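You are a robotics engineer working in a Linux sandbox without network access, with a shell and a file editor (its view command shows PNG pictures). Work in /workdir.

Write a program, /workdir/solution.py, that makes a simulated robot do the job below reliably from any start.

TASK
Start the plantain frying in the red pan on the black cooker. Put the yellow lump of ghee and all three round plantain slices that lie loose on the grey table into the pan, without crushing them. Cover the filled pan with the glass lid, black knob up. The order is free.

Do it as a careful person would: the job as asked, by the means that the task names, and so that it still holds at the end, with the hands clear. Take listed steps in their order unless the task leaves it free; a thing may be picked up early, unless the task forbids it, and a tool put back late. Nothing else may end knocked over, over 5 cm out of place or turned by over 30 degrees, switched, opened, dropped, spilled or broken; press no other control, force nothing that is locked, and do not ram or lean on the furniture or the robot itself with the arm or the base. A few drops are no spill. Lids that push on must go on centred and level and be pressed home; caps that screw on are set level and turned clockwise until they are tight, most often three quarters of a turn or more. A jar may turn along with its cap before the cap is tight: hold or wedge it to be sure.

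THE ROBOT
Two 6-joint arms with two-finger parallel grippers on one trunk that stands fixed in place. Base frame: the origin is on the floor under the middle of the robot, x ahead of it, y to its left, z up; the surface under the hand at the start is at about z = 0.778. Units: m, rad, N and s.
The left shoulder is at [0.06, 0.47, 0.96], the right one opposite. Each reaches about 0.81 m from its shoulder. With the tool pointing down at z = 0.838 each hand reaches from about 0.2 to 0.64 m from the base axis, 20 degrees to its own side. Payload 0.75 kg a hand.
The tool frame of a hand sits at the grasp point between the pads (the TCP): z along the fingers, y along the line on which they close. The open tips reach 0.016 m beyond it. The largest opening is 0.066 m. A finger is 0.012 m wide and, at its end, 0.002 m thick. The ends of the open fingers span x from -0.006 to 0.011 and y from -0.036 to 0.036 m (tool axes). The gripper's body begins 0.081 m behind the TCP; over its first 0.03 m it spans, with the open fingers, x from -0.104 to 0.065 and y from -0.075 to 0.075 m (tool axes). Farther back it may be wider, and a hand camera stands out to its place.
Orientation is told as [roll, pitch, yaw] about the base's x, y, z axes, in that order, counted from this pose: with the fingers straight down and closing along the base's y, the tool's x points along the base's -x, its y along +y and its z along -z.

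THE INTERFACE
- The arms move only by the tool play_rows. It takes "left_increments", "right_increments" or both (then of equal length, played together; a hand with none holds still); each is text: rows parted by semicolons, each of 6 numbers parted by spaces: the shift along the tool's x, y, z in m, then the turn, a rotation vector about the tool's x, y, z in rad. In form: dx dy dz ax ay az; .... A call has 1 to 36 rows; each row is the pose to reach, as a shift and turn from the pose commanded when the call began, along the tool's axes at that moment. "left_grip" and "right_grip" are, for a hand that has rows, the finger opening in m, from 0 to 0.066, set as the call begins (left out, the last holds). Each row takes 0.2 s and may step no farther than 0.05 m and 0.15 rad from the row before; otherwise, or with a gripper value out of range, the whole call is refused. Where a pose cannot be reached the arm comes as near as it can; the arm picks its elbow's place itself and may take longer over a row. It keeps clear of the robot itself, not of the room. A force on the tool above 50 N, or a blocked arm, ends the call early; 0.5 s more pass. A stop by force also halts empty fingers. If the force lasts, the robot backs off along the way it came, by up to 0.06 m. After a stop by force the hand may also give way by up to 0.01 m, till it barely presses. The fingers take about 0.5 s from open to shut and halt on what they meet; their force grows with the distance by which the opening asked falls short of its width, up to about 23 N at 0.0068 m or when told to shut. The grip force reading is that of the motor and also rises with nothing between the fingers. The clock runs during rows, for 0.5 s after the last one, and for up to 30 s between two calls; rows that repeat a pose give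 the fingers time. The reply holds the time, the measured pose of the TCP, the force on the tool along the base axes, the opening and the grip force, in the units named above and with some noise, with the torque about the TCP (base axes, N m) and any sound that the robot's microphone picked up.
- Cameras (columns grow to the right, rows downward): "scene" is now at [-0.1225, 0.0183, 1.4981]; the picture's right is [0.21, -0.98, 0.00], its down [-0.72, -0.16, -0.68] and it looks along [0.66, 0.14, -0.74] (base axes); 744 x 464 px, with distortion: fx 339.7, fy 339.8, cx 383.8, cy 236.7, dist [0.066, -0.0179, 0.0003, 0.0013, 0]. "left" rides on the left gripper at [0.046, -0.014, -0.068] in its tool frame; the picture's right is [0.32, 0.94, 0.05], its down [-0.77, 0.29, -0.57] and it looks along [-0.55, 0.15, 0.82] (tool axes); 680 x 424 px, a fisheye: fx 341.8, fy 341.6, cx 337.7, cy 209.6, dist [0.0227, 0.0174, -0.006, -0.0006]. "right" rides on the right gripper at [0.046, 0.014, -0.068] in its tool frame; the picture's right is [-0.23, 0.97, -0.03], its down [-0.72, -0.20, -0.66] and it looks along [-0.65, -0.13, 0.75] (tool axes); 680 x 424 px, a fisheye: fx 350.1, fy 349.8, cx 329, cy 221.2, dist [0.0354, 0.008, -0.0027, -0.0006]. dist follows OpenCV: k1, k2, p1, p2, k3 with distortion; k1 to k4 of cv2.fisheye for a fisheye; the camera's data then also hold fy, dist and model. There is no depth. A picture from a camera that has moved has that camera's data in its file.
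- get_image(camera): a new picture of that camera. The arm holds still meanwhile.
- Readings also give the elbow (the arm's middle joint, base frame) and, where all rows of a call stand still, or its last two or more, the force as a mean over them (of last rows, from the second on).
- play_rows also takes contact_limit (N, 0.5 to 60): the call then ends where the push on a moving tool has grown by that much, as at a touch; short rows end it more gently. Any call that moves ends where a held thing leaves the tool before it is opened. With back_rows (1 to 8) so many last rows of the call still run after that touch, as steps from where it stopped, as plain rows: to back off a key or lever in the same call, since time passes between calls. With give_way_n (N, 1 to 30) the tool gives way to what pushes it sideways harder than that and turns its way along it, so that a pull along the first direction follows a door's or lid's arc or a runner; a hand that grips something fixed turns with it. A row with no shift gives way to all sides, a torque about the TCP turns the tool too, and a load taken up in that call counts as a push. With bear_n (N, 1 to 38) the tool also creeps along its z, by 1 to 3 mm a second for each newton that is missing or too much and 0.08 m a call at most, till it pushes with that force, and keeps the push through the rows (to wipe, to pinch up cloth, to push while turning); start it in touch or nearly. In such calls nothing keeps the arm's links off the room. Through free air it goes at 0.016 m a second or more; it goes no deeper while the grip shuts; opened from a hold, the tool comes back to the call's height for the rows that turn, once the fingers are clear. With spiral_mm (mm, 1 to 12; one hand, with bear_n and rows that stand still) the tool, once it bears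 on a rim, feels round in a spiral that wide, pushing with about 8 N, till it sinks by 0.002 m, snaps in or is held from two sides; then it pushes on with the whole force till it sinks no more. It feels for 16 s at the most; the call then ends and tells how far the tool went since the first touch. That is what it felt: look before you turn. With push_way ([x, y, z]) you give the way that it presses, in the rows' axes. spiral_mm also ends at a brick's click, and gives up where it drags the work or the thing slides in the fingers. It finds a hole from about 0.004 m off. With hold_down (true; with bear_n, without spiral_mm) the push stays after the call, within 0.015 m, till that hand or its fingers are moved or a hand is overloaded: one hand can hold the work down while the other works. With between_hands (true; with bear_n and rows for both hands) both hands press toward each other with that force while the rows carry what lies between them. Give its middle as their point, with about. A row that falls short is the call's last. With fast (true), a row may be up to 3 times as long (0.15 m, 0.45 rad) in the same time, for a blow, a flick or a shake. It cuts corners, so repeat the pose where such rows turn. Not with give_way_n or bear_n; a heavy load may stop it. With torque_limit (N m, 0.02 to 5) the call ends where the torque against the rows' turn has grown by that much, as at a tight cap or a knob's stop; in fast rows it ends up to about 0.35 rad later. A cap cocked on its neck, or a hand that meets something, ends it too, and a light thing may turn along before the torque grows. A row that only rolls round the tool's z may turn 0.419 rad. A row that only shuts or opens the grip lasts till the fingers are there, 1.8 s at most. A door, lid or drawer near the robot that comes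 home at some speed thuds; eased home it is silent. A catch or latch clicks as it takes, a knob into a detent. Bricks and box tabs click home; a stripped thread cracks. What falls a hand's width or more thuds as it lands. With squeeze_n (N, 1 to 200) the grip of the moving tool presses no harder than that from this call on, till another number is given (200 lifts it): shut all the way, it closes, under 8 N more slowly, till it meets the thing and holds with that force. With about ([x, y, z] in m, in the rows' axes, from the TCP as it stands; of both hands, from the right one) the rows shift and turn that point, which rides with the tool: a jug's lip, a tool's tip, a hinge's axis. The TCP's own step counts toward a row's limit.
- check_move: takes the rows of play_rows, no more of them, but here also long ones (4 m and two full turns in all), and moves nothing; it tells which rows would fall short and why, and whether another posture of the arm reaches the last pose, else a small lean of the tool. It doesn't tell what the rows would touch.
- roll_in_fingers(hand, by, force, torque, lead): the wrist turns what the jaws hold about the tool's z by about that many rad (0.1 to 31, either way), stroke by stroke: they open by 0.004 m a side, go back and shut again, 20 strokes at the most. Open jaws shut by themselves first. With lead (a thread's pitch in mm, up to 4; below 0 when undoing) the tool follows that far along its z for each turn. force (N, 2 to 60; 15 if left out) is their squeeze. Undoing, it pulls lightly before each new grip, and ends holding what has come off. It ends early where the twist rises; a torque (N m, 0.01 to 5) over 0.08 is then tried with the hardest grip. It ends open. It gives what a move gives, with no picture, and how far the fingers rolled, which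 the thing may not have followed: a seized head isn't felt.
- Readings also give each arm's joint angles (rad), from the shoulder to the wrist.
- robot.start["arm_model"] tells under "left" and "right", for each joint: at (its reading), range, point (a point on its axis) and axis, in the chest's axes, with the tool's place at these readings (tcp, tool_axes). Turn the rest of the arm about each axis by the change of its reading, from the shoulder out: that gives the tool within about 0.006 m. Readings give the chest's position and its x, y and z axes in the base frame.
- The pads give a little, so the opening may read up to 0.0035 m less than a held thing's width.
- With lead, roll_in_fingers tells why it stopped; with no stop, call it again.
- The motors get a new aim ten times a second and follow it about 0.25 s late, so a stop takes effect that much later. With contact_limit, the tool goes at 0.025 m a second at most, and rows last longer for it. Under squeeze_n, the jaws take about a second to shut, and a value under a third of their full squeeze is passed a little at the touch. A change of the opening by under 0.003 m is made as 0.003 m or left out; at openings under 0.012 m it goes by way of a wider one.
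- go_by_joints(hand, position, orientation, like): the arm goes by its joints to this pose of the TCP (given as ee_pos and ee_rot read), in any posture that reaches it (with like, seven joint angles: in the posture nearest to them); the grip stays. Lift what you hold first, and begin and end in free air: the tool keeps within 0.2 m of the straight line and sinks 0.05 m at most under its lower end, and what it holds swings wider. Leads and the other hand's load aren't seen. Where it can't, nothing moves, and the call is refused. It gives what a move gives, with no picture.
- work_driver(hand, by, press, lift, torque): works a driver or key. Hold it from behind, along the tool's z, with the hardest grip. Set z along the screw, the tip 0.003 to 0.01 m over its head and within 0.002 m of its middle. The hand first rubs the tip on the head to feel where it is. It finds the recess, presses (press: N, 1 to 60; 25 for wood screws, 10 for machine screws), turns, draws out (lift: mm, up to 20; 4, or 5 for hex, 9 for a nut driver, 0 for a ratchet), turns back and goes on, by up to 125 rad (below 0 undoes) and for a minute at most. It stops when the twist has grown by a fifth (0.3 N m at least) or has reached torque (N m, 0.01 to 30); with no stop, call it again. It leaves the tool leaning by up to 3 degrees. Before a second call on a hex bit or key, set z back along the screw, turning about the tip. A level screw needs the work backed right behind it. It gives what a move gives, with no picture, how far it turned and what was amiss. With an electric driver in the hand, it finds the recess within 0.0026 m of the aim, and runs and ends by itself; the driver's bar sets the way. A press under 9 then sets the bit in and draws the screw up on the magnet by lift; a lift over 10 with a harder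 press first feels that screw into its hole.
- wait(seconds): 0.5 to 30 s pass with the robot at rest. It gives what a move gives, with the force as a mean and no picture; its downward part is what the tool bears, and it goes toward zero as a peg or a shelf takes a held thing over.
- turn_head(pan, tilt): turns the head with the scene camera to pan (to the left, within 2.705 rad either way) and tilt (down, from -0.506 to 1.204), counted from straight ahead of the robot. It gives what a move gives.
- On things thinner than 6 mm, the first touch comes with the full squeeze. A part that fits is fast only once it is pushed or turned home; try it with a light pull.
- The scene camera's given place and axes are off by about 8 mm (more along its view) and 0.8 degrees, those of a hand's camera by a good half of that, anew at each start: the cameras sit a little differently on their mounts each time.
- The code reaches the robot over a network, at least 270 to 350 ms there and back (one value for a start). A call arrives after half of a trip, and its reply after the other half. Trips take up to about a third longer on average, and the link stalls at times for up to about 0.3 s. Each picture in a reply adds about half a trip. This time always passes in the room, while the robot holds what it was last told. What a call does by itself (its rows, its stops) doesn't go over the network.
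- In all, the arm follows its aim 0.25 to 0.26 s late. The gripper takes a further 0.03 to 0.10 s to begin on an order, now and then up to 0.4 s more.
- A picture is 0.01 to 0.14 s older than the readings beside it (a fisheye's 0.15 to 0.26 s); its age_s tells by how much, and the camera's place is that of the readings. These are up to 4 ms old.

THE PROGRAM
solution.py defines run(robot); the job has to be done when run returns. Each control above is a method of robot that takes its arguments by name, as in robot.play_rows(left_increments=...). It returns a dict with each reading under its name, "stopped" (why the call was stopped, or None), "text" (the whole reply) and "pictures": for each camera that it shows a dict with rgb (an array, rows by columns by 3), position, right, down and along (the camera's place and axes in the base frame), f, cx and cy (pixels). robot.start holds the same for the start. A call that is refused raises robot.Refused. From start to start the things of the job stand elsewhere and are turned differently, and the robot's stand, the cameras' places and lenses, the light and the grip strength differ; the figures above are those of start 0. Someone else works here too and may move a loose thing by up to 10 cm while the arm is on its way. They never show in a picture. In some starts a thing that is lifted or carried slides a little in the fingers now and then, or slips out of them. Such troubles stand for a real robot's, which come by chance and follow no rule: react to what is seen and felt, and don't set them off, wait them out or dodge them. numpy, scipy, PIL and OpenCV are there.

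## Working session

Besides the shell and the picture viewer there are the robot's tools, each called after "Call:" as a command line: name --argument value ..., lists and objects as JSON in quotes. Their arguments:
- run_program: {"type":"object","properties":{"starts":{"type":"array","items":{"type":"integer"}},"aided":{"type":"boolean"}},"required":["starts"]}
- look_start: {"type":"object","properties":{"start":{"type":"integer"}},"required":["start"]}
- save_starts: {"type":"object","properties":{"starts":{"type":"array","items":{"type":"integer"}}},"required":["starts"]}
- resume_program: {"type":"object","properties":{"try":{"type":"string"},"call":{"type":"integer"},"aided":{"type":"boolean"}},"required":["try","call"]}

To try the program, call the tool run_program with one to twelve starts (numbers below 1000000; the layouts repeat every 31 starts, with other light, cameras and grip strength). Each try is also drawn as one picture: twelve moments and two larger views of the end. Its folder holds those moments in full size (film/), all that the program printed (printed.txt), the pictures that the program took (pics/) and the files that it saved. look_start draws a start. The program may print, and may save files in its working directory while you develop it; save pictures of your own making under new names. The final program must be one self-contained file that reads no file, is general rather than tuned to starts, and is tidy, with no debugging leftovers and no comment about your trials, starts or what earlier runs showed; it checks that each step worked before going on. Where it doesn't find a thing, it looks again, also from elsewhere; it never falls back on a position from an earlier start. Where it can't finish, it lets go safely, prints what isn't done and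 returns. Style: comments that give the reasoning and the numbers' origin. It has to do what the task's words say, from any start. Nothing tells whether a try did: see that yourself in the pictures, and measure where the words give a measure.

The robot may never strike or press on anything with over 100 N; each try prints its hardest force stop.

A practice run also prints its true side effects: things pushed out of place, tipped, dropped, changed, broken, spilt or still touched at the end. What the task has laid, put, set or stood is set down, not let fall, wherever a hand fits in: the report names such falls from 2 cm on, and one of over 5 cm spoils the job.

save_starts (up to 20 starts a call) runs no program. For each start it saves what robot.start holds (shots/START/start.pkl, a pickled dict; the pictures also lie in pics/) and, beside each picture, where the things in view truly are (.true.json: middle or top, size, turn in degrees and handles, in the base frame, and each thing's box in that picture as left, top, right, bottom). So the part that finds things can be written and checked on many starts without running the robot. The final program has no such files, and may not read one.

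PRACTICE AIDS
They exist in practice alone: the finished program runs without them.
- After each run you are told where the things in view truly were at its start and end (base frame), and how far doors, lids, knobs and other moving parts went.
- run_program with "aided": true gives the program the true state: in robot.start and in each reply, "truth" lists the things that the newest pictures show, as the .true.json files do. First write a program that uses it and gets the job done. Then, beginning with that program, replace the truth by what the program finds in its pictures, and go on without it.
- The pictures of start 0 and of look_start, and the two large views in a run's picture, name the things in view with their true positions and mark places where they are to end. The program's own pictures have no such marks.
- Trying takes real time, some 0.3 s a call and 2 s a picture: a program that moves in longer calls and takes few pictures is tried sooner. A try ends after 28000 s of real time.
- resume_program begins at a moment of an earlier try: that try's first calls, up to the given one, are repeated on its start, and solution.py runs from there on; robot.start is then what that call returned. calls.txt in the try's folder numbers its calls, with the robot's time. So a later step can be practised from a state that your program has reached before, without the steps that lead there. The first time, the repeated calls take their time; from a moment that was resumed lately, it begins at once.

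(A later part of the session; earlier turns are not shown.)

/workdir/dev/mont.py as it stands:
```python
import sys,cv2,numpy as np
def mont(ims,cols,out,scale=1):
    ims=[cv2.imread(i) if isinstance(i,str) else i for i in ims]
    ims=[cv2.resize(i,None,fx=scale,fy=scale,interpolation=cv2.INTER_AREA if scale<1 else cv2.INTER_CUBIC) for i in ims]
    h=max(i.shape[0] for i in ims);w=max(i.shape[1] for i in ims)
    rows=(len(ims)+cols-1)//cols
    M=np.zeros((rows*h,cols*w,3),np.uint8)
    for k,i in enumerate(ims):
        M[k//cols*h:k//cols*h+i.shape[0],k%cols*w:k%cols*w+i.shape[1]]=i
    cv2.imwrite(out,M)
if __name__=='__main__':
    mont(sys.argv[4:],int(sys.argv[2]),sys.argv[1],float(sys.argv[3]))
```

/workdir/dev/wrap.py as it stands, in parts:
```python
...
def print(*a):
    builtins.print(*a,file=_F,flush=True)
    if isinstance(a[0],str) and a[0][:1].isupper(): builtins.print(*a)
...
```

```bash
cd /workdir; python - <<'E'
import cv2,sys
sys.path.insert(0,'dev')
from mont import mont
ims=[]
for n in ['126_scene','140_right','144_right','153_right','157_scene','160_right']:
    im=cv2.imread('runs/046_start119099/pics/%s.png'%n); im=cv2.resize(im,(680,424)); cv2.putText(im,n,(3,20),0,.7,(255,0,0),2); ims.append(im)
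mont(ims,2,'dev/m1.png',1.0)
E
ls runs/046_start119099/film; cat runs/046_start119099/pics/144_right.json; echo; cat runs/046_start119099/pics/153_right.json
```

```text
00_0s.png
01_27s.png
02_73s.png
03_107s.png
04_152s.png
05_208s.png
06_300s.png
07_392s.png
08_475s.png
09_553s.png
10_612s.png
11_665s.png
{"position": [0.5289, -0.2353, 0.9042], "right": [-0.4294, 0.9012, 0.0592], "down": [0.3878, 0.1248, 0.9133], "along": [0.8156, 0.4151, -0.4031], "f": 336.5, "cx": 346.2, "cy": 199.3, "fy": 336.2, "dist": [0.0619, 0.0002, -0.003, -0.001], "model": "fisheye", "age_s": 0.191}
{"position": [0.3741, -0.1086, 1.1055], "right": [-0.6819, 0.7311, 0.0205], "down": [0.479, 0.4251, 0.768], "along": [0.5528, 0.5336, -0.6401], "f": 336.5, "cx": 346.2, "cy": 199.3, "fy": 336.2, "dist": [0.0619, 0.0002, -0.003, -0.001], "model": "fisheye", "age_s": 0.22}
```

View /workdir/dev/m1.png

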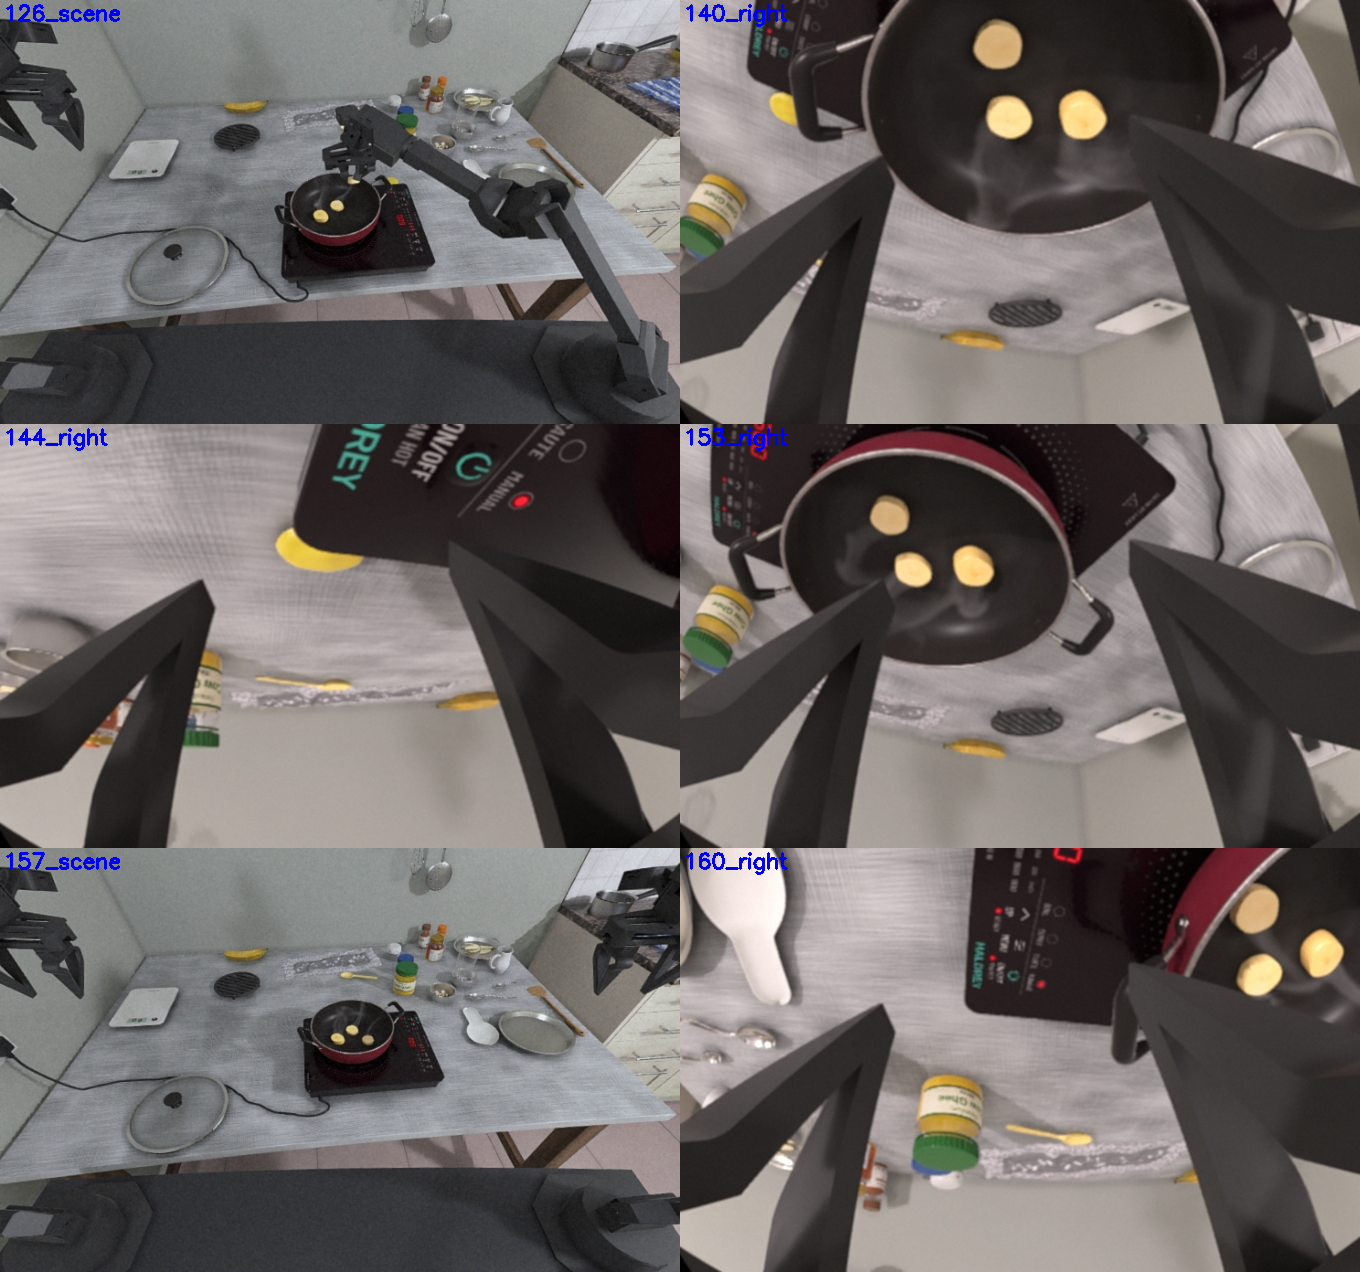

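```bash
cd /workdir && cat src/50_job.py
```

```text
# ---------------------------------------------------------------- the job

class Job:
    OVER = 0.04         # the last approach comes straight down from this height
    ASIDE = 0.8, 0.3    # with this swing and lean, the right hand sees behind the cooker

    def __init__(self, robot):
        self.robot, self.reading = robot, robot.start
        self.left, self.right = Arm(self, "left"), Arm(self, "right")
        self.map = Kitchen({"left": self.left, "right": self.right})
        for hand in ("left", "right"):
            self.view_of(hand, robot.start)
        self.ghee_yellow = 0.55             # deeper yellow is ghee; set anew once all are seen
        self.held = None                    # the food in the right hand
        self.patience = 20                  # each survey and each mishap with the food uses some up
        self.laid = self.lost = 0           # pieces seen to arrive in the pan, and slipped away

    # Looking.

    def view_of(self, camera, reply):
        view = View(camera, reply["pictures"][camera], self.reading)
        self.map.place(view)
        if camera != "scene":
            self.map.note_fingertips(view)
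            view.mask_fingers()
        return view

    def look(self, camera):
        return self.view_of(camera, self.robot.get_image(camera=camera))

    def look_twice(self):
        return self.look("scene"), self.look("right")

    def look_at(self, arm, target, distance, swing=0.0, lean=0.0):
        """Picture a target just clear of the fingertips, with the hand at a safe height."""
        sight = unit(np.array([-0.36, 0.0, 1.0]))
        for turned, more in itertools.product((swing, 0.0), np.arange(0.0, 1.2, 0.03)):
            axes = attitude(arm.azimuth(target) + turned, lean + more)
            for farther in np.arange(0.0, 0.3, 0.01):
                tip = target - axes @ (arm.lens + (distance + farther) * sight - TIP)
                if tip[2] > self.high(arm) - 0.03:
                    break
            if arm.reaches(tip - axes @ TIP, axes, 0.015):
                self.travel(arm, tip, axes)
                return self.look(arm.hand)
        raise Trouble(f"the {arm.hand} hand can't be pointed at {np.round(target, 2)}")

    def close_looks(self, arm, target, axes):
        """Pictures of a thing from just short of the pose in which it is to be taken, where the
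        arm errs alike, then from farther off. Beyond a lean of 0.65 rad, things hide each other."""
        for nearest, wanted in ((0.16, min(np.arcsin(-axes[2, 0]), 0.65)), (0.23, 0.3)):
            lean, distance = combinations(np.arange(0.0, 1.0, 0.025), np.arange(nearest, 0.3, 0.01))
            poses = attitude(np.arctan2(-axes[0, 1], axes[1, 1]), lean)
            tips = target + poses @ (TIP - arm.lens) - distance[:, None] * (poses @ arm.sight)
            costs = 8 * abs(lean - wanted) + 30 * distance
            best = self.easiest(arm, tips, poses, costs, OPEN, self.map.table)
            print('  close look lean %.2f distance %.2f'%(lean[best],distance[best])) #dbg
            self.travel(arm, tips[best], poses[best])
            yield self.look(arm.hand)
        yield self.look_at(arm, target, 0.3, *self.ASIDE)

    # Moving about.

    def high(self, arm):
        """The height for travel: 4 cm over the pan's handles, even for a hand that trails its
        command by 4 cm. The left hand allows for the lid, be it in the hand or on the pan."""
        handles = self.map.table + COOKER_HEIGHT + PAN_DEPTH * Kitchen.PAN_PROFILE[-1, 1]
        return handles + 0.08 + (arm is self.left) * (KNOB_HEIGHT - 0.02)

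    def rise(self, arm, pace=1.0):
        """Straight up to that height; the first part by the shoulder, at any reach."""
        if arm.tip[2] < self.high(arm) - 0.07:
            arm.swing_up(0.09, min(pace, 0.5))
        tip, axes = arm.pose()
        if tip[2] < self.high(arm) - 0.045:
            arm.move(flat(tip) + self.high(arm) * UP, axes, pace)

    def travel(self, arm, tip, axes, pace=1.0):
        """Up, across over everything, and down."""
        self.rise(arm, pace)
        if tip[2] < self.high(arm):
            arm.move(flat(tip) + self.high(arm) * UP, axes, pace)
        arm.move(tip, axes, pace)

    def park(self, arm):
        """High in front of its own shoulder, where the hand hides nothing from the head."""
        self.rise(arm)
        arm.move(arm.shoulder * [1, 0.94, 1] + [0.25, 0, 0.24], attitude(0.0, 0.1))
        arm.resync()

    def back_off(self):
        """The cooker's corner can hook into a finger's lattice. So after a bump beside it the
        hand leaves sideways before it rises, and keeps farther off from then on."""
        world, arm = self.map, self.right
        if arm.tip[2] < world.level("cooker") and world.beside_cooker(arm.tip) < 0.1:
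            world.berth += 0.003
            arm.sidestep(0.012)

    def let_go(self, arm):
        """Open the fingers; what they still hold is first put back where it last rested."""
        if arm.rest and arm.opening > 0.02:
            tip, axes = arm.rest
            if apart(arm.tip, tip) > 0.1:
                self.travel(arm, tip + self.OVER * UP, axes, 0.6)
            elif np.linalg.norm(arm.tip - tip) > 0.015:
                arm.move(tip + self.OVER * UP, axes, 0.3)
            arm.descend(tip)
            arm.swing_up(0.015)                 # or the opening tips sink onto it and drag it
        arm.rest = None
        arm.grip(OPEN)

    def easiest(self, arm, tips, axes, costs, opening, floor, but=None, needed=0.0):
        """Index of the pose that best trades its cost against room round the hand."""
        positions = tips - axes @ TIP
        usable = np.flatnonzero(arm.reaches(positions - arm.wrist_error(), axes, 0.002))
        if not len(usable):
            raise Trouble(f"{np.round(tips[0], 2)} is out of the {arm.hand} arm's reach")
        costs = costs + 1.2 * np.maximum(1.05 - arm.bend(positions, axes), 0)
        balls = arm.body(opening)
        fingers = balls[:, 2] > -0.05
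        best, least = None, np.inf
        for batch in np.array_split(usable[costs[usable].argsort()], len(usable) // 400 + 1):
            if costs[batch[0]] > least:
                break
            points = positions[batch, None] + balls[:, :3] @ axes[batch].transpose(0, 2, 1)
            # 2 cm is ample. The fingers' place and the hand's height are known better than the
            # rest, so their room counts more; and the fingers may go right down.
            beside = (self.map.clearance(points, but) - balls[:, 3]) * (1 + 0.5 * fingers)
            above = 2 * (points[..., 2] - floor - balls[:, 3]) + fingers
            rooms = np.minimum(beside, above).min(axis=1)
            shares = np.clip(rooms / 0.02, 1e-6, 1)
            totals = np.where(rooms > needed, costs[batch] + 3 * (1 - shares) ** 2 / shares ** 0.5,
                              np.inf)
            if totals.min() < least:
                best, least = batch[totals.argmin()], totals.min()
                room=beside[totals.argmin()].min(),above[totals.argmin()].min() #dbg
        if best is None:
            raise Trouble(f"the {arm.hand} hand has no room at {np.round(tips[0], 2)}")
        print('  easiest cost %.2f room %.4f %.4f'%(least,*room)) #dbg
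        return best

    # The survey.

    def survey_cooker(self):
        for arm in (self.left, self.right):
            self.park(arm)
            self.look(arm.hand)
        for pan, tilt in ((0.0, 0.8), (-0.25, 0.7), (0.25, 0.9)):
            self.reading = self.robot.turn_head(pan=pan, tilt=tilt)
            view = self.look("scene")
            if self.map.note_pan(view, 0.03) and self.map.find_cooker(view):
                break
        else:
            view = self.look_at(self.right, AHEAD + self.map.table * UP, 0.4)
            if not (self.map.note_pan(view, 0.05) and self.map.find_cooker(view)):
                raise Trouble("the pan and the cooker were not found")
        self.map.note_cooker(view, 0.01)
        self.map.solve()

    def look_into_pan(self):
        """Map the pan and its filling. Ghee that still clings to a finger goes in first."""
        world, arm = self.map, self.right
        arm.grip(OPEN)
        for dips in range(4):
            view = self.look_at(arm, world.where(world.pan) - 0.02 * UP, 0.27)
            if not find_clinging(view):
                break
            self.melt_off(find_clinging(view))
        else:
            raise Trouble("food clings to a finger")
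        self.laid += dips > 0
        world.note_pan(view, 0.05)
        world.solve()
        world.place(view)
        world.note_cooker(view, 0.015)
        world.solve()
        world.note_filling(view)

    def missing(self):
        """How many pieces are not in the pan; one that slipped away may have fallen into it."""
        inside = np.clip(len(self.map.filling), self.laid, self.laid + self.lost)
        return max(PIECES - int(inside), 0)

    def search_food(self, wanted):
        """The pieces that the hand has seen twice, from the cooker outward."""
        world, arm = self.map, self.right
        # What the head doesn't see lies behind the cooker or the pan, so the hand looks there.
        corner = flat(world.where(world.cooker)) + world.table * UP
        places = [corner + [x, y, 0] for x, y in ((0.07, 0.02), (0.07, 0.16), (-0.1, -0.03))]
        tried, found = [], []
        while len(found) < wanted and places:
            target = places.pop(0)
            for swing, lean in ((0.0, 0.0), self.ASIDE):
                view = self.look_at(arm, target, 0.3, swing, lean)
                world.note_food(view, 0.04)
                world.solve()
                world.place(view)
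                world.note_cooker(view, 0.01)
                world.solve()
            near = [food for food in world.food
                    if apart(world.where(food.landmark), arm.shoulder) < 0.9]
            found = [food for food in near if len(food.yellows) > 1]
            for food in [food for food in near if food not in found + tried][:len(tried) < 4]:
                tried.append(food)
                places.insert(0, world.where(food.landmark))
        return sorted(found, key=lambda food: apart(world.where(food.landmark), corner))

    def survey_food(self):
        """Map the food that is not in the pan."""
        world = self.map
        world.food, world.lenient = [], False
        self.look_into_pan()
        self.park(self.right)
        view = self.look("scene")
        world.note_pan(view, 0.006)
        world.note_food(view, 0.0)
        world.solve()
        wanted = self.missing()
        found = self.search_food(wanted)
        if len(found) < wanted:                 # a piece that touches the cooker never shows whole
            world.lenient = True
            found = self.search_food(wanted)
        world.food = found[:wanted]
        self.lost = min(self.lost, PIECES - self.laid - len(world.food))
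        if len(world.food) == PIECES:
            self.ghee_yellow = np.mean(sorted(np.median(food.yellows) for food in world.food)[-2:])
        report(self,'survey') #dbg

    # The food.

    def is_ghee(self, food):
        return np.median(food.yellows) > self.ghee_yellow

    def plan_reach(self, food, height, shorts, asides, cost):
        """Tool axes, and the fingertips' offset from the point under the food. Where reach or
        room is scarce, the tips may stay short of the food's middle or beside it."""
        arm, centre = self.right, self.map.where(food.landmark)
        floor = self.map.level(food.support)
        swings = np.arange(-0.9, 1.3, 0.045)
        widths = np.ptp(attitude(arm.azimuth(centre) + swings, 0)[..., 1] @ food.shape.outline.T, 1)
        i, lean, short, aside = combinations(range(len(swings)), np.arange(0.0, 1.0, 0.025),
                                             shorts, asides)
        axes = attitude(arm.azimuth(centre) + swings[i], lean)
        across = axes[:, :, 1]
        # The tips' lower corners are to rest on the surface. Leaning fingers cross the food's
        # middle height behind their tips, so these go that much ahead.
        offsets = ((0.008 * np.sin(lean) - 0.002 - short)[:, None] * np.cross(across, UP)
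                   + (height + TIP_HALF_WIDTH * np.sin(lean))[:, None] * UP
                   + aside[:, None] * across)
        sights = offsets + axes @ (arm.lens - TIP)
        at_top = centre + sights * np.minimum(COOKER_HEIGHT / sights[:, 2:], 1)
        hidden = (self.map.beside_cooker(at_top) == 0) & (food.support == "table")
        costs = lean + 0.7 * abs(swings[i]) + cost(short, aside, widths[i], lean, hidden)
        best = self.easiest(arm, flat(centre) + floor * UP + offsets, axes, costs, OPEN, floor,
                            but=food, needed=0.009)
        print('  plan swing %.2f lean %.2f short %.3f aside %.3f width %.3f'%(swings[i[best]],lean[best],short[best],aside[best],widths[i[best]])) #dbg
        return axes[best], offsets[best]

    def plan_grasp(self, food):
        def cost(short, aside, width, lean, hidden):
            tight = np.maximum(1 - ((OPEN - width) / 2 - abs(aside)) / 0.01, 0)     # 1 cm is ample
            # The ghee is taken its narrow way. The fingers taper by 0.3 rad, so only when they
            # lean well beyond that does it bulge over their edges and rest on them.
            loose = (width - width.min()) / 0.007 + 12 * np.maximum(0.65 - lean, 0) ** 2
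            return ((short / 0.006) ** 2 + abs(aside) / 0.015 + 2 * tight ** 2
                    + self.is_ghee(food) * loose
                    + np.where(hidden, np.inf, 0))      # the camera has to see past the cooker

        # The tips' leading corners pass the food's middle as long as they are under 7 mm short.
        return self.plan_reach(food, 0.0, np.arange(5) * 0.002, np.arange(-2, 3) * 0.0035, cost)

    def plan_drag(self, food):
        """One open finger is to come down on the food; near its edge, a slice would slip away."""
        if food.support == "cooker":
            raise Trouble("a piece of food lies too near the pan")

        def cost(short, aside, *_):
            return (8 * np.hypot(short, abs(aside) - OPEN / 2) / food.shape.long) ** 2

        asides = np.outer([-1, 1], OPEN / 2 + np.arange(3) * 0.006).ravel()
        return self.plan_reach(food, 0.01, np.arange(11) * 0.002, asides, cost)

    def sees_in_hand(self, food):
        """Whether the hand's camera sees yellow all over the food's place between the fingers."""
        view = self.look("right")
        position, axes = view.true_tool
        spots = position + (food.seat + level_grid(np.zeros(3), 0.009, 0.003)) @ axes.T
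        seen = view.sees(spots)
        share = (view.sample(yellowness(view), spots)[seen] > 0.085).sum() / max(seen.sum(), 1)
        print('  holds: share %.2f opening %.4f'%(share,self.right.opening)) #dbg
        return share > 0.5

    def aim(self, food, offset):
        return flat(self.map.spot(food)) + self.map.level(food.support) * UP + offset
< truncated lines 295-397 >
..._ in range(3):
            # A nipped slice pushes back with 2 N. One that doesn't is narrower than it looked.
            if not self.is_ghee(food) and self.reading["right_grasp_force"] < 1.4:
                arm.grip(arm.opening - 0.004, 2.2)
            if arm.tip[2] < self.map.level(food.support) + 0.018:
                arm.swing_up(0.03, 0.2)
        if not self.sees_in_hand(food):
            self.held = arm.rest = None
            # Ghee may hang from one finger, which in opening would tip it against the cooker.
            if self.is_ghee(food) and 0 < self.map.beside_cooker(arm.tip) < 0.1:
                arm.sidestep(0.06, 0.15)
            arm.grip(OPEN)
            raise Trouble("the fingers missed a piece of food")

    def plan_laying(self, grasp, seat):
        """A free spot in the pan where the hand can keep the piece nearly level."""
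        world, arm = self.map, self.right
        middle = flat(world.where(world.pan)) + world.level("pan") * UP
        spots = np.concatenate([circle(middle, [0.022, 0.044])[::10].reshape(-1, 3), [middle]])
        index, swing, lean = combinations(range(len(spots)), np.arange(-0.6, 0.7, 0.2),
                                          np.arange(0.0, 0.92, 0.05))
        axes, spots = attitude(arm.azimuth(middle) + swing, lean), spots[index]
        tilt = np.arccos(np.minimum((axes @ grasp[2])[:, 2], 1))
        # Piece and fingertips stay just clear of the floor: pressed on it, they would drag the pan.
        tips = spots + (FOOD_MIDDLE + 0.005 + FOOD_RADIUS * np.sin(tilt))[:, None] * UP
        tips += axes @ (TIP - seat)
        tips[:, 2] = np.maximum(tips[:, 2], middle[2] + 0.008)
        # Spots on the near side are used first: later the hand would have to pass over them.
        costs = (2 * tilt + 0.5 * abs(swing) + 6 * (spots - middle) @ heading(arm.azimuth(middle))
                 - 20 * np.linalg.norm(spots - middle, axis=1))
        for offset in world.filling:
            gaps = np.linalg.norm((spots - middle - offset)[:, :2], axis=1)
            costs += 30 * np.maximum(1 - gaps / (2 * FOOD_RADIUS + 0.016), 0) ** 2
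        best = self.easiest(arm, tips, axes, costs, min(arm.opening + 0.016, OPEN), middle[2])
        print('  lay at',spots[best]-middle,'swing %.2f lean %.2f tilt %.2f'%(swing[best],lean[best],tilt[best])) #dbg
        return tips[best], axes[best]

    def lay(self):
        world, arm, food = self.map, self.right, self.held
        if arm.tip[2] < world.level(food.support) + 0.04:
            self.lift()
        self.rise(arm, 0.6)
        pan = None
        while pan != world.pan:                 # once more if the pan was moved meanwhile
            pan = world.pan
            tip, axes = self.plan_laying(food.grasp, food.seat)
            arm.move(flat(tip) + (self.high(arm) - 0.02) * UP, axes, 0.6)
            world.note_pan(self.look("scene"), 0.006)
            world.solve()
        arrived = self.sees_in_hand(food)
        # Even fingers that look empty open low over the pan, since ghee can cling to one.
        arm.move(tip + self.OVER * UP, axes, 0.6)
        if arrived:
            arm.descend(tip)
        print('  release at',arm.tip-tip,'b %.1f'%arm.bearing) #dbg
        laid, filled = self.laid, len(world.filling)
        self.held = arm.rest = None
        self.lost += 1                          # till it is seen in the pan
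        arm.grip(arm.opening + 0.016)
        self.rise(arm)
        self.look_into_pan()
        if self.laid == laid and not (arrived and len(world.filling) > filled):
            raise Trouble("a piece of food has slipped away")
        self.laid, self.lost = laid + 1, self.lost - 1

    def melt_off(self, side):
        """Rest the ghee that hangs from a finger on the hot pan's floor till it comes away."""
        arm = self.right
        tip, axes = self.plan_laying(arm.pose()[1], TIP + [0.0, side * OPEN / 2, 0.005])
        self.travel(arm, tip + self.OVER * UP, axes, 0.6)
        arm.descend(tip)
        self.reading = self.robot.wait(seconds=30)

    def fetch_next(self):
        world = self.map

        def order(food):
            # The hand's camera passes low over the places of nearer pieces, so those go first.
            # The ghee goes last: as it melts, foam and steam hide what is in the pan.
            return self.is_ghee(food), apart(world.where(food.landmark), self.right.shoulder)

        obstacle = Trouble("no more food is seen")
        for food in sorted(world.food, key=order):
            for plan, act in ((self.plan_grasp, self.pick), (self.plan_drag, self.drag)):
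                try:
                    axes, offset = plan(food)
                except Trouble as trouble:
                    obstacle = trouble
                else:
                    return act(food, axes, offset)
        self.patience -= 3                      # more looks are unlikely to change this
        raise obstacle

    def fill_pan(self):
        """Put the food in. If patience runs out, the map holds what is still seen outside."""
        bumped = False
        while self.missing():
            try:
                if bumped:
                    bumped = False
                    self.back_off()
                if self.held:
                    self.lay()
                    continue
                if not self.map.food:
                    self.patience -= 1
                    self.survey_food()
                if self.patience <= 0 or not self.missing():
                    return
                self.fetch_next()
            except Trouble as trouble:
                bumped = isinstance(trouble, Bump)
                self.patience -= 4 if bumped else 1
                if self.patience < -4:
                    raise
                print(f"Looking again: {trouble}.")
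                if not self.held:
                    self.map.food = []

    # The lid.

    def survey_lid(self):
        """Map the lid's knob; gives the way from it to the cord, if that lies on the lid."""
        world, arm = self.map, self.left
        scene = self.look("scene")
        world.note_pan(scene, 0.006)
        view = self.look_at(arm, world.where(world.pan), 0.27)      # ties this arm to the pan
        world.note_pan(view, 0.05)
        world.solve()
        middle = np.array([0.45, 0.3, world.table + KNOB_HEIGHT])   # of the table's left half
        hints = [knob for knob, _ in find_knobs(scene, middle, 0.42)
                 if apart(knob, arm.shoulder) < 0.75]
        world.knob = None
        for hint in sorted(hints, key=lambda knob: -knob[1]) + [middle, middle + [0, 0.2, 0]]:
            if world.note_knob(self.look_at(arm, hint, 0.25), hint, 0.0):
                world.note_knob(scene, world.where(world.knob), 0.05)
                return world.cord_side(scene)
        raise Trouble("the lid was not found")

    def plan_over_pan(self):
        """The most upright tool axes that reach the knob of a seated lid."""
        world, arm = self.map, self.left
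        knob, leans = world.where(world.pan) + KNOB_HEIGHT * UP, np.arange(0.0, 0.75, 0.03)
        axes = attitude(arm.azimuth(knob), leans)
        return axes[self.easiest(arm, knob + axes @ TIP, axes, leans, KNOB_WIDTH, world.table)]

    def plan_lid(self):
        """Tool axes at the knob and over the pan; both have one lean, to keep the lid level."""
        world, arm = self.map, self.left
        knob, over = world.where(world.knob), self.plan_over_pan()
        lean, swings = np.arccos(min(-over[2, 2], 1)), np.arange(-1.6, 1.7, 0.1)
        axes = attitude(arm.azimuth(knob) + swings, lean)
        # The wrist keeps to the table's side of the knob, away from the wall on the left.
        outside = np.maximum((knob + axes @ arm.wrist)[:, 1] - max(knob[1], arm.shoulder[1]), 0)
        # A hand that reaches the knob with more lean, too, has reach to spare for the lift.
        spare = arm.reaches(knob, attitude(arm.azimuth(knob) + swings, lean + 0.15))
        costs = abs(swings) + 30 * outside + 9 * ~spare
        best = self.easiest(arm, knob + axes @ TIP, axes, costs, OPEN, world.table)
        print('  lid lean %.2f swing %.2f'%(lean,swings[best])) #dbg
        return axes[best], over

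    def holds_lid(self):
        return 0.7 < self.left.opening / KNOB_WIDTH < 1.3

    def grip_knob(self, knob, axes):
        """Grip the knob from nearby; gives its place from the fingertips, in the tool's axes."""
        arm = self.left
        # The glass is 22 mm under the cap's middle; tips that touch it would drag the lid.
        goal = knob + axes @ [0.001, 0.0, 0.014 / -axes[2, 2]]
        arm.move(goal + self.OVER * UP, axes, 0.5)
        if arm.descend(goal) and (arm.tip - goal)[2] > 0.012:
            raise Bump("something stops the hand above the knob")
        arm.grip(0.0)
        print('  gripped knob',arm.tip-goal,arm.opening,'b %.1f'%arm.bearing);self.look('left') #dbg
        if not self.holds_lid():
            raise Trouble("the fingers missed the knob")
        tip, grasp = arm.rest = arm.pose()
        return (knob - tip) @ grasp * [1, 0, 1]

    def take_lid(self, wary):
        """Take the lid from the table; gives the tool's axes over the pan and the knob's seat."""
        world, arm = self.map, self.left
        cord = self.survey_lid()
        axes, over = self.plan_lid()
        knob = world.knob
        seen = any(world.note_knob(view, world.where(knob), 0.02)
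                   for view in self.close_looks(arm, world.where(knob), axes))
        if not seen or world.knob != knob:
            raise Trouble("the lid is no longer where it was")
        report(self,'lid hover') #dbg
        seat = self.grip_knob(world.where(knob), axes)
        if wary and not cord.any():             # an unseen cord would come from the cooker
            cord = unit(flat(world.where(world.pan) - world.where(knob)))
        if cord.any():                          # lifted where it lies, the lid would take it along
            tip, axes = arm.pose()
            arm.move(tip - 0.04 * cord + 0.035 * UP, axes, 0.3)
            print('  sidestep',arm.tip-tip) #dbg
        return over, seat

    def retake_lid(self):
        """Grip the lid on the pan. Black on black, the knob doesn't show; the band does."""
        world, arm, views = self.map, self.left, self.look_twice()
        knob = world.where(world.pan) + (KNOB_HEIGHT - 0.003) * UP
        knob += world.pan_shift(views) + flat(world.lid_offset(views))
        over = self.plan_over_pan()
        self.travel(arm, knob + self.OVER * UP, over)
        self.grip_knob(knob, over)

    def bring_lid(self, over, seat):
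        """Carry the lid over the pan and lower it till it touches the rim."""
        world, arm = self.map, self.left
        self.rise(arm, 0.4)
        scene, side = self.look_twice()
        world.note_pan(scene, 0.006)
        world.solve()
        world.place(side)
        world.note_bare_pan((scene, side))
        goal = world.where(world.pan) + KNOB_HEIGHT * UP - over @ seat
        self.travel(arm, goal + 0.06 * UP, over, 0.7)   # the laden arm sags by up to 4.5 cm
        offset = world.lid_offset(self.look_twice(), (arm.tip - goal)[2])
        goal = flat(arm.tip - offset) + goal[2] * UP
        if not self.holds_lid():
            raise Trouble("the lid has slipped away")
        if not arm.descend(goal, 0.025) or (arm.tip - goal)[2] > 0.022:
            raise Trouble("the lid doesn't meet the pan's rim")
        arm.rest = arm.pose()
        print('  lid touch',arm.tip-goal,'b %.1f'%arm.bearing) #dbg

    def seat_lid(self):
        """The lid's skirt drops into the pan only within 2 mm of its middle; elsewhere it rides
        on the rim, 3 mm higher. Shift it till it is seen where a seated lid is."""
        arm = self.left
        for _ in range(4):
            offset = self.map.lid_offset(self.look_twice())
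            distance = np.linalg.norm(flat(offset))
            if distance < 0.004 and offset[2] < 0.001:
                return
            if distance > 0.006:                # one edge hangs inside and would drag the pan along
                tip, axes = arm.pose()
                arm.move(tip + 0.045 * UP, axes, 0.2)
                print('  lifted',arm.tip-tip) #dbg
                arm.descend(tip - flat(offset), 0.02)
            elif offset[2] > 0.005:             # it stands on one edge; held loosely, it tips flat
                arm.grip(0.0, 3.0)
                arm.nudge(-offset[2] * UP, 0.1)
                arm.grip(0.0)
                print('  lifted loosened',arm.opening,'b %.1f'%arm.bearing) #dbg
            else:                               # the soft joints take up 1.5 mm of a slide
                arm.nudge(-(distance + 0.0015) * unit(flat(offset)) - 0.001 * UP)

    def cover(self):
        """Put the lid on the pan; tells whether it is seen to sit there with the hand gone."""
        world, arm = self.map, self.left
        # The right hand watches across the head's line of sight, from out of the left one's way.
        middle = world.where(world.pan) - 0.05 * UP
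        world.note_pan(self.look_at(self.right, middle, 0.42, 0.45, 0.4), 0.05)
        on_pan = False
        for attempt in range(6):
            # A lid within 1 cm covers the pan; if it is over 5 mm off, one more try is worth it.
            tolerance = 0.01 if on_pan else 0.005
            try:
                if on_pan:
                    self.retake_lid()
                else:
                    self.bring_lid(*self.take_lid(wary=attempt > 0))
                self.seat_lid()
            except Trouble as trouble:
                print(f"Looking again: {trouble}.")
            taken, kept = arm.rest is not None, self.holds_lid()
            self.let_go(arm)
            on_pan = taken and apart(arm.tip, world.where(world.pan)) < 0.06
            self.park(arm)
            if on_pan and kept:
                if np.linalg.norm(flat(world.lid_offset(self.look_twice()))) < tolerance:
                    return True
        return False

    def do(self):
        covered = False
        try:
            self.survey_cooker()
            self.fill_pan()
            # Food that is found nowhere has most likely fallen in unseen, so the lid goes on.
            covered = not (self.missing() and self.map.food) and self.cover()
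            self.park(self.right)
        except Exception as trouble:            # whatever it is, the hands let go and get clear
            print(f"Giving up: {trouble}.")
            for arm, step in itertools.product((self.left, self.right), (self.let_go, self.park)):
                with contextlib.suppress(Trouble, self.robot.Refused):
                    step(arm)
        if self.missing():
            print(f"Not done: {self.missing()} of the {PIECES} pieces were not seen in the pan.")
        if not covered:
            print("Not done: the pan is not covered.")


def run(robot):
    Job(robot).do()
```

```bash
cd /workdir && sed -n 285,392p src/50_job.py; cat > dev/exp4.py <<'E'
def run(robot):
    s=robot.start
    print({k:s[k] for k in s if k.startswith('right') or k in('stopped','clock')})
    for cam in ('scene','right'):
        r=robot.get_image(camera=cam)
        for t in r.get('truth',[]):
            if any(w in str(t) for w in ('ghee','kadai',"induction cooker'",'power')): print(cam,str(t)[:160])
E
cp dev/exp4.py solution.py
```

```text
        view = self.look("right")
        position, axes = view.true_tool
        spots = position + (food.seat + level_grid(np.zeros(3), 0.009, 0.003)) @ axes.T
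        seen = view.sees(spots)
        share = (view.sample(yellowness(view), spots)[seen] > 0.085).sum() / max(seen.sum(), 1)
        print('  holds: share %.2f opening %.4f'%(share,self.right.opening)) #dbg
        return share > 0.5

    def aim(self, food, offset):
        return flat(self.map.spot(food)) + self.map.level(food.support) * UP + offset

    def hover(self, food, axes, offset):
        """See that a piece is still there and go over it; gives its width between the fingers."""
        world, arm = self.map, self.right
        for view in self.close_looks(arm, world.spot(food), axes):
            blob = world.note_food(view, 0.02, discover=False).get(food)
            if blob:
                break
        else:
            raise Trouble("a piece of food is no longer where it was")
        world.solve()
        report(self,'hover') #dbg
        # Measured square to the line of sight, the piece's thickness doesn't add to its width.
        sight, rays = world.spot(food) - view.origin, blob.outline - view.origin
        width = np.ptp(rays @ axes[:, 1] / (rays @ sight)) * (sight @ sight)
        if abs(unit(sight) @ axes[:, 1]) > 0.25:        # seen from aside, it is foreshortened
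            width = np.ptp(food.shape.outline @ axes[:, 1])
        print('  width %.4f ghee %s'%(width,self.is_ghee(food))) #dbg
        height = self.OVER + PAN_DEPTH * (food.support == "cooker")
        arm.move(self.aim(food, offset) + height * UP, axes, 0.5)
        return width

    def feel_for_table(self, food, offset):
        """The ghee is a low dome that only tips right at the table can hold. So they feel for
        the table, which also corrects the map; if that moves the aim, they come down anew."""
        world, arm = self.map, self.right
        for again in range(3):
            if again:
                arm.swing_up(0.055)
            aim = self.aim(food, offset)
            if not arm.descend(aim, 0.015):
                raise Trouble("the fingertips don't find the table")
            # Pictures give the table's height within 1 cm, an earlier touch within 3 mm.
            felt = any(isinstance(view, Touch) for view in world.sightings)
            if (arm.tip - aim)[2] > (0.007 if felt else 0.014):
                raise Bump("something stops the hand above the table")
            print('  touch at',arm.tip-aim,'b %.1f'%arm.bearing) #dbg
            world.note(Touch("right", self.reading), "touch", None, None)
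            world.solve()
            if apart(arm.tip, self.aim(food, offset)) < 0.004:
                break
        # Tips that press on the table don't slide. This is half of the shoulder's friction,
        # which takes the load off them but doesn't lift them yet.
        arm.swing_up(0.02)
        print('  eased',arm.tip-self.aim(food, offset),'b %.1f'%arm.bearing) #dbg

    def pick(self, food, axes, offset):
        world, arm = self.map, self.right
        width = self.hover(food, axes, offset)
        if food.support == "cooker":            # in short steps, and not right down onto its keys
            for height in np.arange(0.093, 0.0, -0.01):
                if arm.descend(self.aim(food, offset) + height * UP) and height > 0.01:
                    raise Bump("something stops the hand above the cooker")
        else:
            self.feel_for_table(food, offset)
        tip, food.grasp = arm.pose()
        food.seat = TIP + (world.spot(food) - tip) @ food.grasp * [1, 0, 1]
        if not self.sees_in_hand(food):
            raise Trouble("a piece of food is not between the fingers")
        self.held, arm.rest = food, arm.pose()
        world.food.remove(food)
        # The ghee yields even to the lightest force, and a slice does so in time. So the opening
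        # stops the fingers too: 3.5 mm for the pads' give, and 2 mm a side to nip a slice.
        nipped, slack = width - 0.0075, 0.0065
        if self.is_ghee(food):
            # It hardly pushes back, so it needs 3.5 mm a side, reached before the hand rises.
            # Lying lengthwise between the fingers, it is too thin at its ends to be held there.
            nipped, slack = min(width, food.shape.short + 0.001) - 0.0105, 0.002
        # Tips that still drag on the table get more force, yet less than the 7 N that dent food.
        for squeeze in (1.8, 3.2, 4.5, 4.5, 4.5):
            with contextlib.suppress(Slip):     # also reported when the tips come unstuck
                arm.grip(nipped, squeeze)
            print('  gripped',arm.tip-self.aim(food, offset),'opening',arm.opening,'b %.1f'%arm.bearing) #dbg
            if arm.opening < nipped + slack:
                break
            arm.swing_up(0.003, 0.1)
        self.look('right') #dbg

    def drag(self, food, axes, offset):
        """Lay a fingertip on a piece that can't be taken where it lies, and draw it out from
        behind the cooker or nearer."""
        world, arm = self.map, self.right
        self.hover(food, axes, offset)
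        arm.descend(self.aim(food, offset), 0.0 if self.is_ghee(food) else 0.006)
        world.food = []
        tip=arm.tip;print('  drawn from',arm.tip-self.aim(food, offset),'b %.1f'%arm.bearing);self.look('right') #dbg
        if world.beside_cooker(world.spot(food)) < 0.1:
            arm.sidestep(0.06, 0.15)
            print('  drawn',arm.tip-tip,'b %.1f'%arm.bearing);self.look('right') #dbg
            return
        for _ in range(4):
            # On the way in, the shoulder has to rise, and the piece would bear all its friction.
            # The motor takes most of that over, at about 1 N m for each 4 mm of command.
            arm.swing_up(0.004 * (arm.bearing + 2.0))
            position, axes = arm.command
            arm.play(position - 0.01 * heading(arm.azimuth(position) + 0.5), axes, 0.15)
            print('  drawn',arm.tip-tip,'b %.1f'%arm.bearing) #dbg
        self.look('right') #dbg
```

Call:
resume_program --try "046_start119099" --call 119 --aided true

```text
start 119099: the program ran to its end; ended at 189 s after 2 calls; force stops 0; side effects: none; picture: runs/047_start119099/film.png
truly, at the start (base frame, m): ghee lump middle [0.677, -0.171, 0.794]; red kadai pan middle [0.468, 0.015, 0.891], turned 115.0 degrees; plantain slice middle [0.684, -0.251, 0.791]; plantain slice middle [0.668, -0.323, 0.792]; plantain slice middle [0.737, -0.205, 0.791]; glass pan lid middle [0.368, 0.433, 0.816], turned 68.0 degrees; lock key middle [0.354, -0.194, 0.845], slid to -0.0 (shut 0.0, open 0.001); timer key middle [0.379, -0.192, 0.845], slid to -0.0 (shut 0.0, open 0.001); down key middle [0.402, -0.19, 0.845], slid to -0.0 (shut 0.0, open 0.001); induction cooker middle [0.442, -0.031, 0.816], turned 5.0 degrees; up key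 middle [0.515, -0.181, 0.845], slid to -0.0 (shut 0.0, open 0.001); induction cooker cord middle [0.4, 0.426, 0.81]
truly, at the end (base frame, m): ghee lump middle [0.677, -0.171, 0.794]; red kadai pan middle [0.468, 0.015, 0.891], turned 115.0 degrees; plantain slice middle [0.507, 0.012, 0.855]; plantain slice middle [0.465, 0.058, 0.856]; plantain slice middle [0.46, -0.033, 0.855]; glass pan lid middle [0.368, 0.433, 0.816], turned 68.0 degrees; power key middle [0.565, -0.177, 0.845], slid to -0.0 (shut 0.0, open 0.001); menu key middle [0.539, -0.179, 0.845], slid to -0.0 (shut 0.0, open 0.001); up key middle [0.515, -0.181, 0.845], slid to -0.0 (shut 0.0, open 0.001); down key middle [0.402, -0.19, 0.845], slid to -0.0 (shut 0.0, open 0.001); timer key middle [0.379, -0.192, 0.845], slid to -0.0 (shut 0.0, open 0.001); induction cooker middle [0.442, -0.031, 0.816], turned 5.0 degrees; lock key middle [0.354, -0.194, 0.845], slid to -0.0 (shut 0.0, open 0.001); spoon rest middle [0.69, -0.469, 0.799], turned -179.0 degrees; lid middle [0.924, -0.254, 0.883], turned -116.0 degrees; ghee jar middle [0.924, -0.254, 0.836], turned -116.0 degrees
truly, parts that move: lock key slides from 0 (shut) to 1 (open) mm: -0 at the start, -0 to -0 on the way, -0 at the end; timer key slides from 0 (shut) to 1 (open) mm: -0 at the start, -0 to -0 on the way, -0 at the end; down key slides from 0 (shut) to 1 (open) mm: -0 at the start, -0 to -0 on the way, -0 at the end; up key slides from 0 (shut) to 1 (open) mm: -0 at the start, -0 to -0 on the way, -0 at the end; socket switch turns from -8 (shut) to 8 (open) degrees: 8 at the start, 8 to 8 on the way, 8 at the end; power key slides from 0 (shut) to 1 (open) mm: -0 at the start, -0 to -0 on the way, -0 at the end; menu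 key slides from 0 (shut) to 1 (open) mm: -0 at the start, -0 to -0 on the way, -0 at the end
{'stopped': None, 'clock': 187.9, 'right_ee_pos': [0.5999, -0.2055, 0.8712], 'right_ee_rot': [-0.024, -0.503, 0.591], 'right_force': [3.6, 2.7, 5.4], 'right_ft_torque': [-0.21, 0.31, 0.01], 'right_gripper_width': 0.0661, 'right_grasp_force': 0.0, 'right_joint angles': [0.44, 0.651, 0.0, 1.319, 0.08, 0.674, -0.197], 'right_elbow': [0.2671, -0.3731, 1.1631]}
scene {'name': 'ghee lump', 'centre': [0.677, -0.171, 0.794], 'corners': [[0.696, -0.169, 0.794], [0.675, -0.146, 0.794], [0.658, -0.181, 0.794], [0.679, -0.197, 0.79
scene {'name': 'red kadai pan', 'centre': [0.468, 0.015, 0.891], 'size': [0.326, 0.242, 0.092], 'yaw': 115.0, 'tilt': 0, 'foot_top_z': [0.846, 0.937], 'handles': [[0.
scene {'name': 'power key', 'centre': [0.565, -0.177, 0.845], 'handles': [[0.565, -0.177, 0.847]], 'moves': 'slides', 'axis': [0.0, 0.0, -1.0], 'now': -0.0, 'shut_ope
scene {'name': 'induction cooker', 'centre': [0.442, -0.031, 0.816], 'size': [0.31, 0.383, 0.06], 'yaw': 5.0, 'tilt': 0, 'foot_top_z': [0.786, 0.846]}
scene {'name': 'ghee jar', 'centre': [0.924, -0.254, 0.836], 'size': [0.085, 0.085, 0.101], 'yaw': -116.0, 'tilt': 0, 'foot_top_z': [0.786, 0.887]}
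right {'name': 'ghee lump', 'centre': [0.677, -0.171, 0.794], 'corners': [[0.696, -0.169, 0.794], [0.675, -0.146, 0.794], [0.658, -0.181, 0.794], [0.679, -0.197, 0.79
right {'name': 'red kadai pan', 'centre': [0.468, 0.015, 0.891], 'size': [0.326, 0.242, 0.092], 'yaw': 115.0, 'tilt': 0, 'foot_top_z': [0.846, 0.937], 'handles': [[0.
right {'name': 'power key', 'centre': [0.565, -0.177, 0.845], 'handles': [[0.565, -0.177, 0.847]], 'moves': 'slides', 'axis': [0.0, 0.0, -1.0], 'now': -0.0, 'shut_ope
right {'name': 'induction cooker', 'centre': [0.442, -0.031, 0.816], 'size': [0.31, 0.383, 0.06], 'yaw': 5.0, 'tilt': 0, 'foot_top_z': [0.786, 0.846]}
right {'name': 'ghee jar', 'centre': [0.924, -0.254, 0.836], 'size': [0.085, 0.085, 0.101], 'yaw': -116.0, 'tilt': 0, 'foot_top_z': [0.786, 0.887]}
```

Call:
resume_program --try "046_start119099" --call 121 --aided true

```text
start 119099: the program ran to its end; ended at 193 s after 2 calls; force stops 0; side effects: cooker was pushed out of place; cooker is still touched; picture: runs/048_start119099/film.png
truly, at the start (base frame, m): ghee lump middle [0.677, -0.171, 0.794]; red kadai pan middle [0.468, 0.015, 0.891], turned 115.0 degrees; plantain slice middle [0.684, -0.251, 0.791]; plantain slice middle [0.668, -0.323, 0.792]; plantain slice middle [0.737, -0.205, 0.791]; glass pan lid middle [0.368, 0.433, 0.816], turned 68.0 degrees; lock key middle [0.354, -0.194, 0.845], slid to -0.0 (shut 0.0, open 0.001); timer key middle [0.379, -0.192, 0.845], slid to -0.0 (shut 0.0, open 0.001); down key middle [0.402, -0.19, 0.845], slid to -0.0 (shut 0.0, open 0.001); induction cooker middle [0.442, -0.031, 0.816], turned 5.0 degrees; up key middle [0.515, -0.181, 0.845], slid to -0.0 (shut 0.0, open 0.001);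 induction cooker cord middle [0.4, 0.426, 0.81]
truly, at the end (base frame, m): ghee lump middle [0.688, -0.168, 0.794]; red kadai pan middle [0.515, 0.007, 0.891], turned 122.0 degrees; plantain slice middle [0.554, 0.01, 0.855]; plantain slice middle [0.507, 0.05, 0.856]; plantain slice middle [0.514, -0.042, 0.855]; glass pan lid middle [0.368, 0.433, 0.816], turned 68.0 degrees; power key middle [0.639, -0.169, 0.845], slid to -0.0 (shut 0.0, open 0.001); menu key middle [0.613, -0.175, 0.845], slid to -0.0 (shut 0.0, open 0.001); lid middle [0.924, -0.254, 0.883], turned -116.0 degrees; ghee jar middle [0.924, -0.254, 0.836], turned -116.0 degrees; induction cooker middle [0.496, -0.042, 0.816], turned 13.0 degrees; cashew bowl middle [0.865, -0.39, 0.806], turned -51.0 degrees; spoon rest middle [0.69, -0.469, 0.799], turned -179.0 degrees; yellow spoon middle [1.018, -0.08, 0.792], turned 86.0 degrees; lid middle [1.042, -0.271, 0.855], turned -128.0 degrees; spoon middle [0.856, -0.581, 0.794], turned 92.0 degrees
truly, parts that move: lock key slides from 0 (shut) to 1 (open) mm: -0 at the start, -0 to -0 on the way, -0 at the end; timer key slides from 0 (shut) to 1 (open) mm: -0 at the start, -0 to -0 on the way, -0 at the end; down key slides from 0 (shut) to 1 (open) mm: -0 at the start, -0 to -0 on the way, -0 at the end; up key slides from 0 (shut) to 1 (open) mm: -0 at the start, -0 to -0 on the way, -0 at the end; power key slides from 0 (shut) to 1 (open) mm: -0 at the start, -0 to -0 on the way, -0 at the end; menu key slides from 0 (shut) to 1 (open) mm: -0 at the start, -0 to -0 on the way, -0 at the end
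{'stopped': None, 'clock': 191.8, 'right_ee_pos': [0.6992, -0.193, 0.8613], 'right_ee_rot': [-0.009, -0.565, 0.579], 'right_force': [-33.0, -6.6, 22.7], 'right_ft_torque': [0.35, 0.61, 0.35], 'right_gripper_width': 0.0661, 'right_grasp_force': 0.3, 'right_joint angles': [0.38, 1.072, 0.0, 0.569, 0.12, 0.948, -0.241], 'right_elbow': [0.3311, -0.3611, 1.0509], "right joints allow a turn about the tool's z of": [3.316, -2.793]}
scene {'name': 'ghee lump', 'centre': [0.688, -0.168, 0.794], 'corners': [[0.707, -0.161, 0.794], [0.681, -0.144, 0.794], [0.672, -0.181, 0.794], [0.696, -0.192, 0.79
scene {'name': 'red kadai pan', 'centre': [0.515, 0.007, 0.891], 'size': [0.326, 0.242, 0.092], 'yaw': 122.0, 'tilt': 0, 'foot_top_z': [0.846, 0.937], 'handles': [[0.
scene {'name': 'power key', 'centre': [0.639, -0.169, 0.845], 'handles': [[0.639, -0.169, 0.847]], 'moves': 'slides', 'axis': [0.0, 0.0, -1.0], 'now': -0.0, 'shut_ope
scene {'name': 'ghee jar', 'centre': [0.924, -0.254, 0.836], 'size': [0.085, 0.085, 0.101], 'yaw': -116.0, 'tilt': 0, 'foot_top_z': [0.786, 0.887]}
scene {'name': 'induction cooker', 'centre': [0.496, -0.042, 0.816], 'size': [0.31, 0.383, 0.06], 'yaw': 13.0, 'tilt': 0, 'foot_top_z': [0.786, 0.846]}
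right {'name': 'ghee lump', 'centre': [0.688, -0.168, 0.794], 'corners': [[0.707, -0.161, 0.794], [0.681, -0.144, 0.794], [0.672, -0.181, 0.794], [0.696, -0.192, 0.79
right {'name': 'red kadai pan', 'centre': [0.515, 0.007, 0.891], 'size': [0.326, 0.242, 0.092], 'yaw': 122.0, 'tilt': 0, 'foot_top_z': [0.846, 0.937], 'handles': [[0.
right {'name': 'power key', 'centre': [0.639, -0.169, 0.845], 'handles': [[0.639, -0.169, 0.847]], 'moves': 'slides', 'axis': [0.0, 0.0, -1.0], 'now': -0.0, 'shut_ope
right {'name': 'ghee jar', 'centre': [0.924, -0.254, 0.836], 'size': [0.085, 0.085, 0.101], 'yaw': -116.0, 'tilt': 0, 'foot_top_z': [0.786, 0.887]}
right {'name': 'induction cooker', 'centre': [0.496, -0.042, 0.816], 'size': [0.31, 0.383, 0.06], 'yaw': 13.0, 'tilt': 0, 'foot_top_z': [0.786, 0.846]}
```

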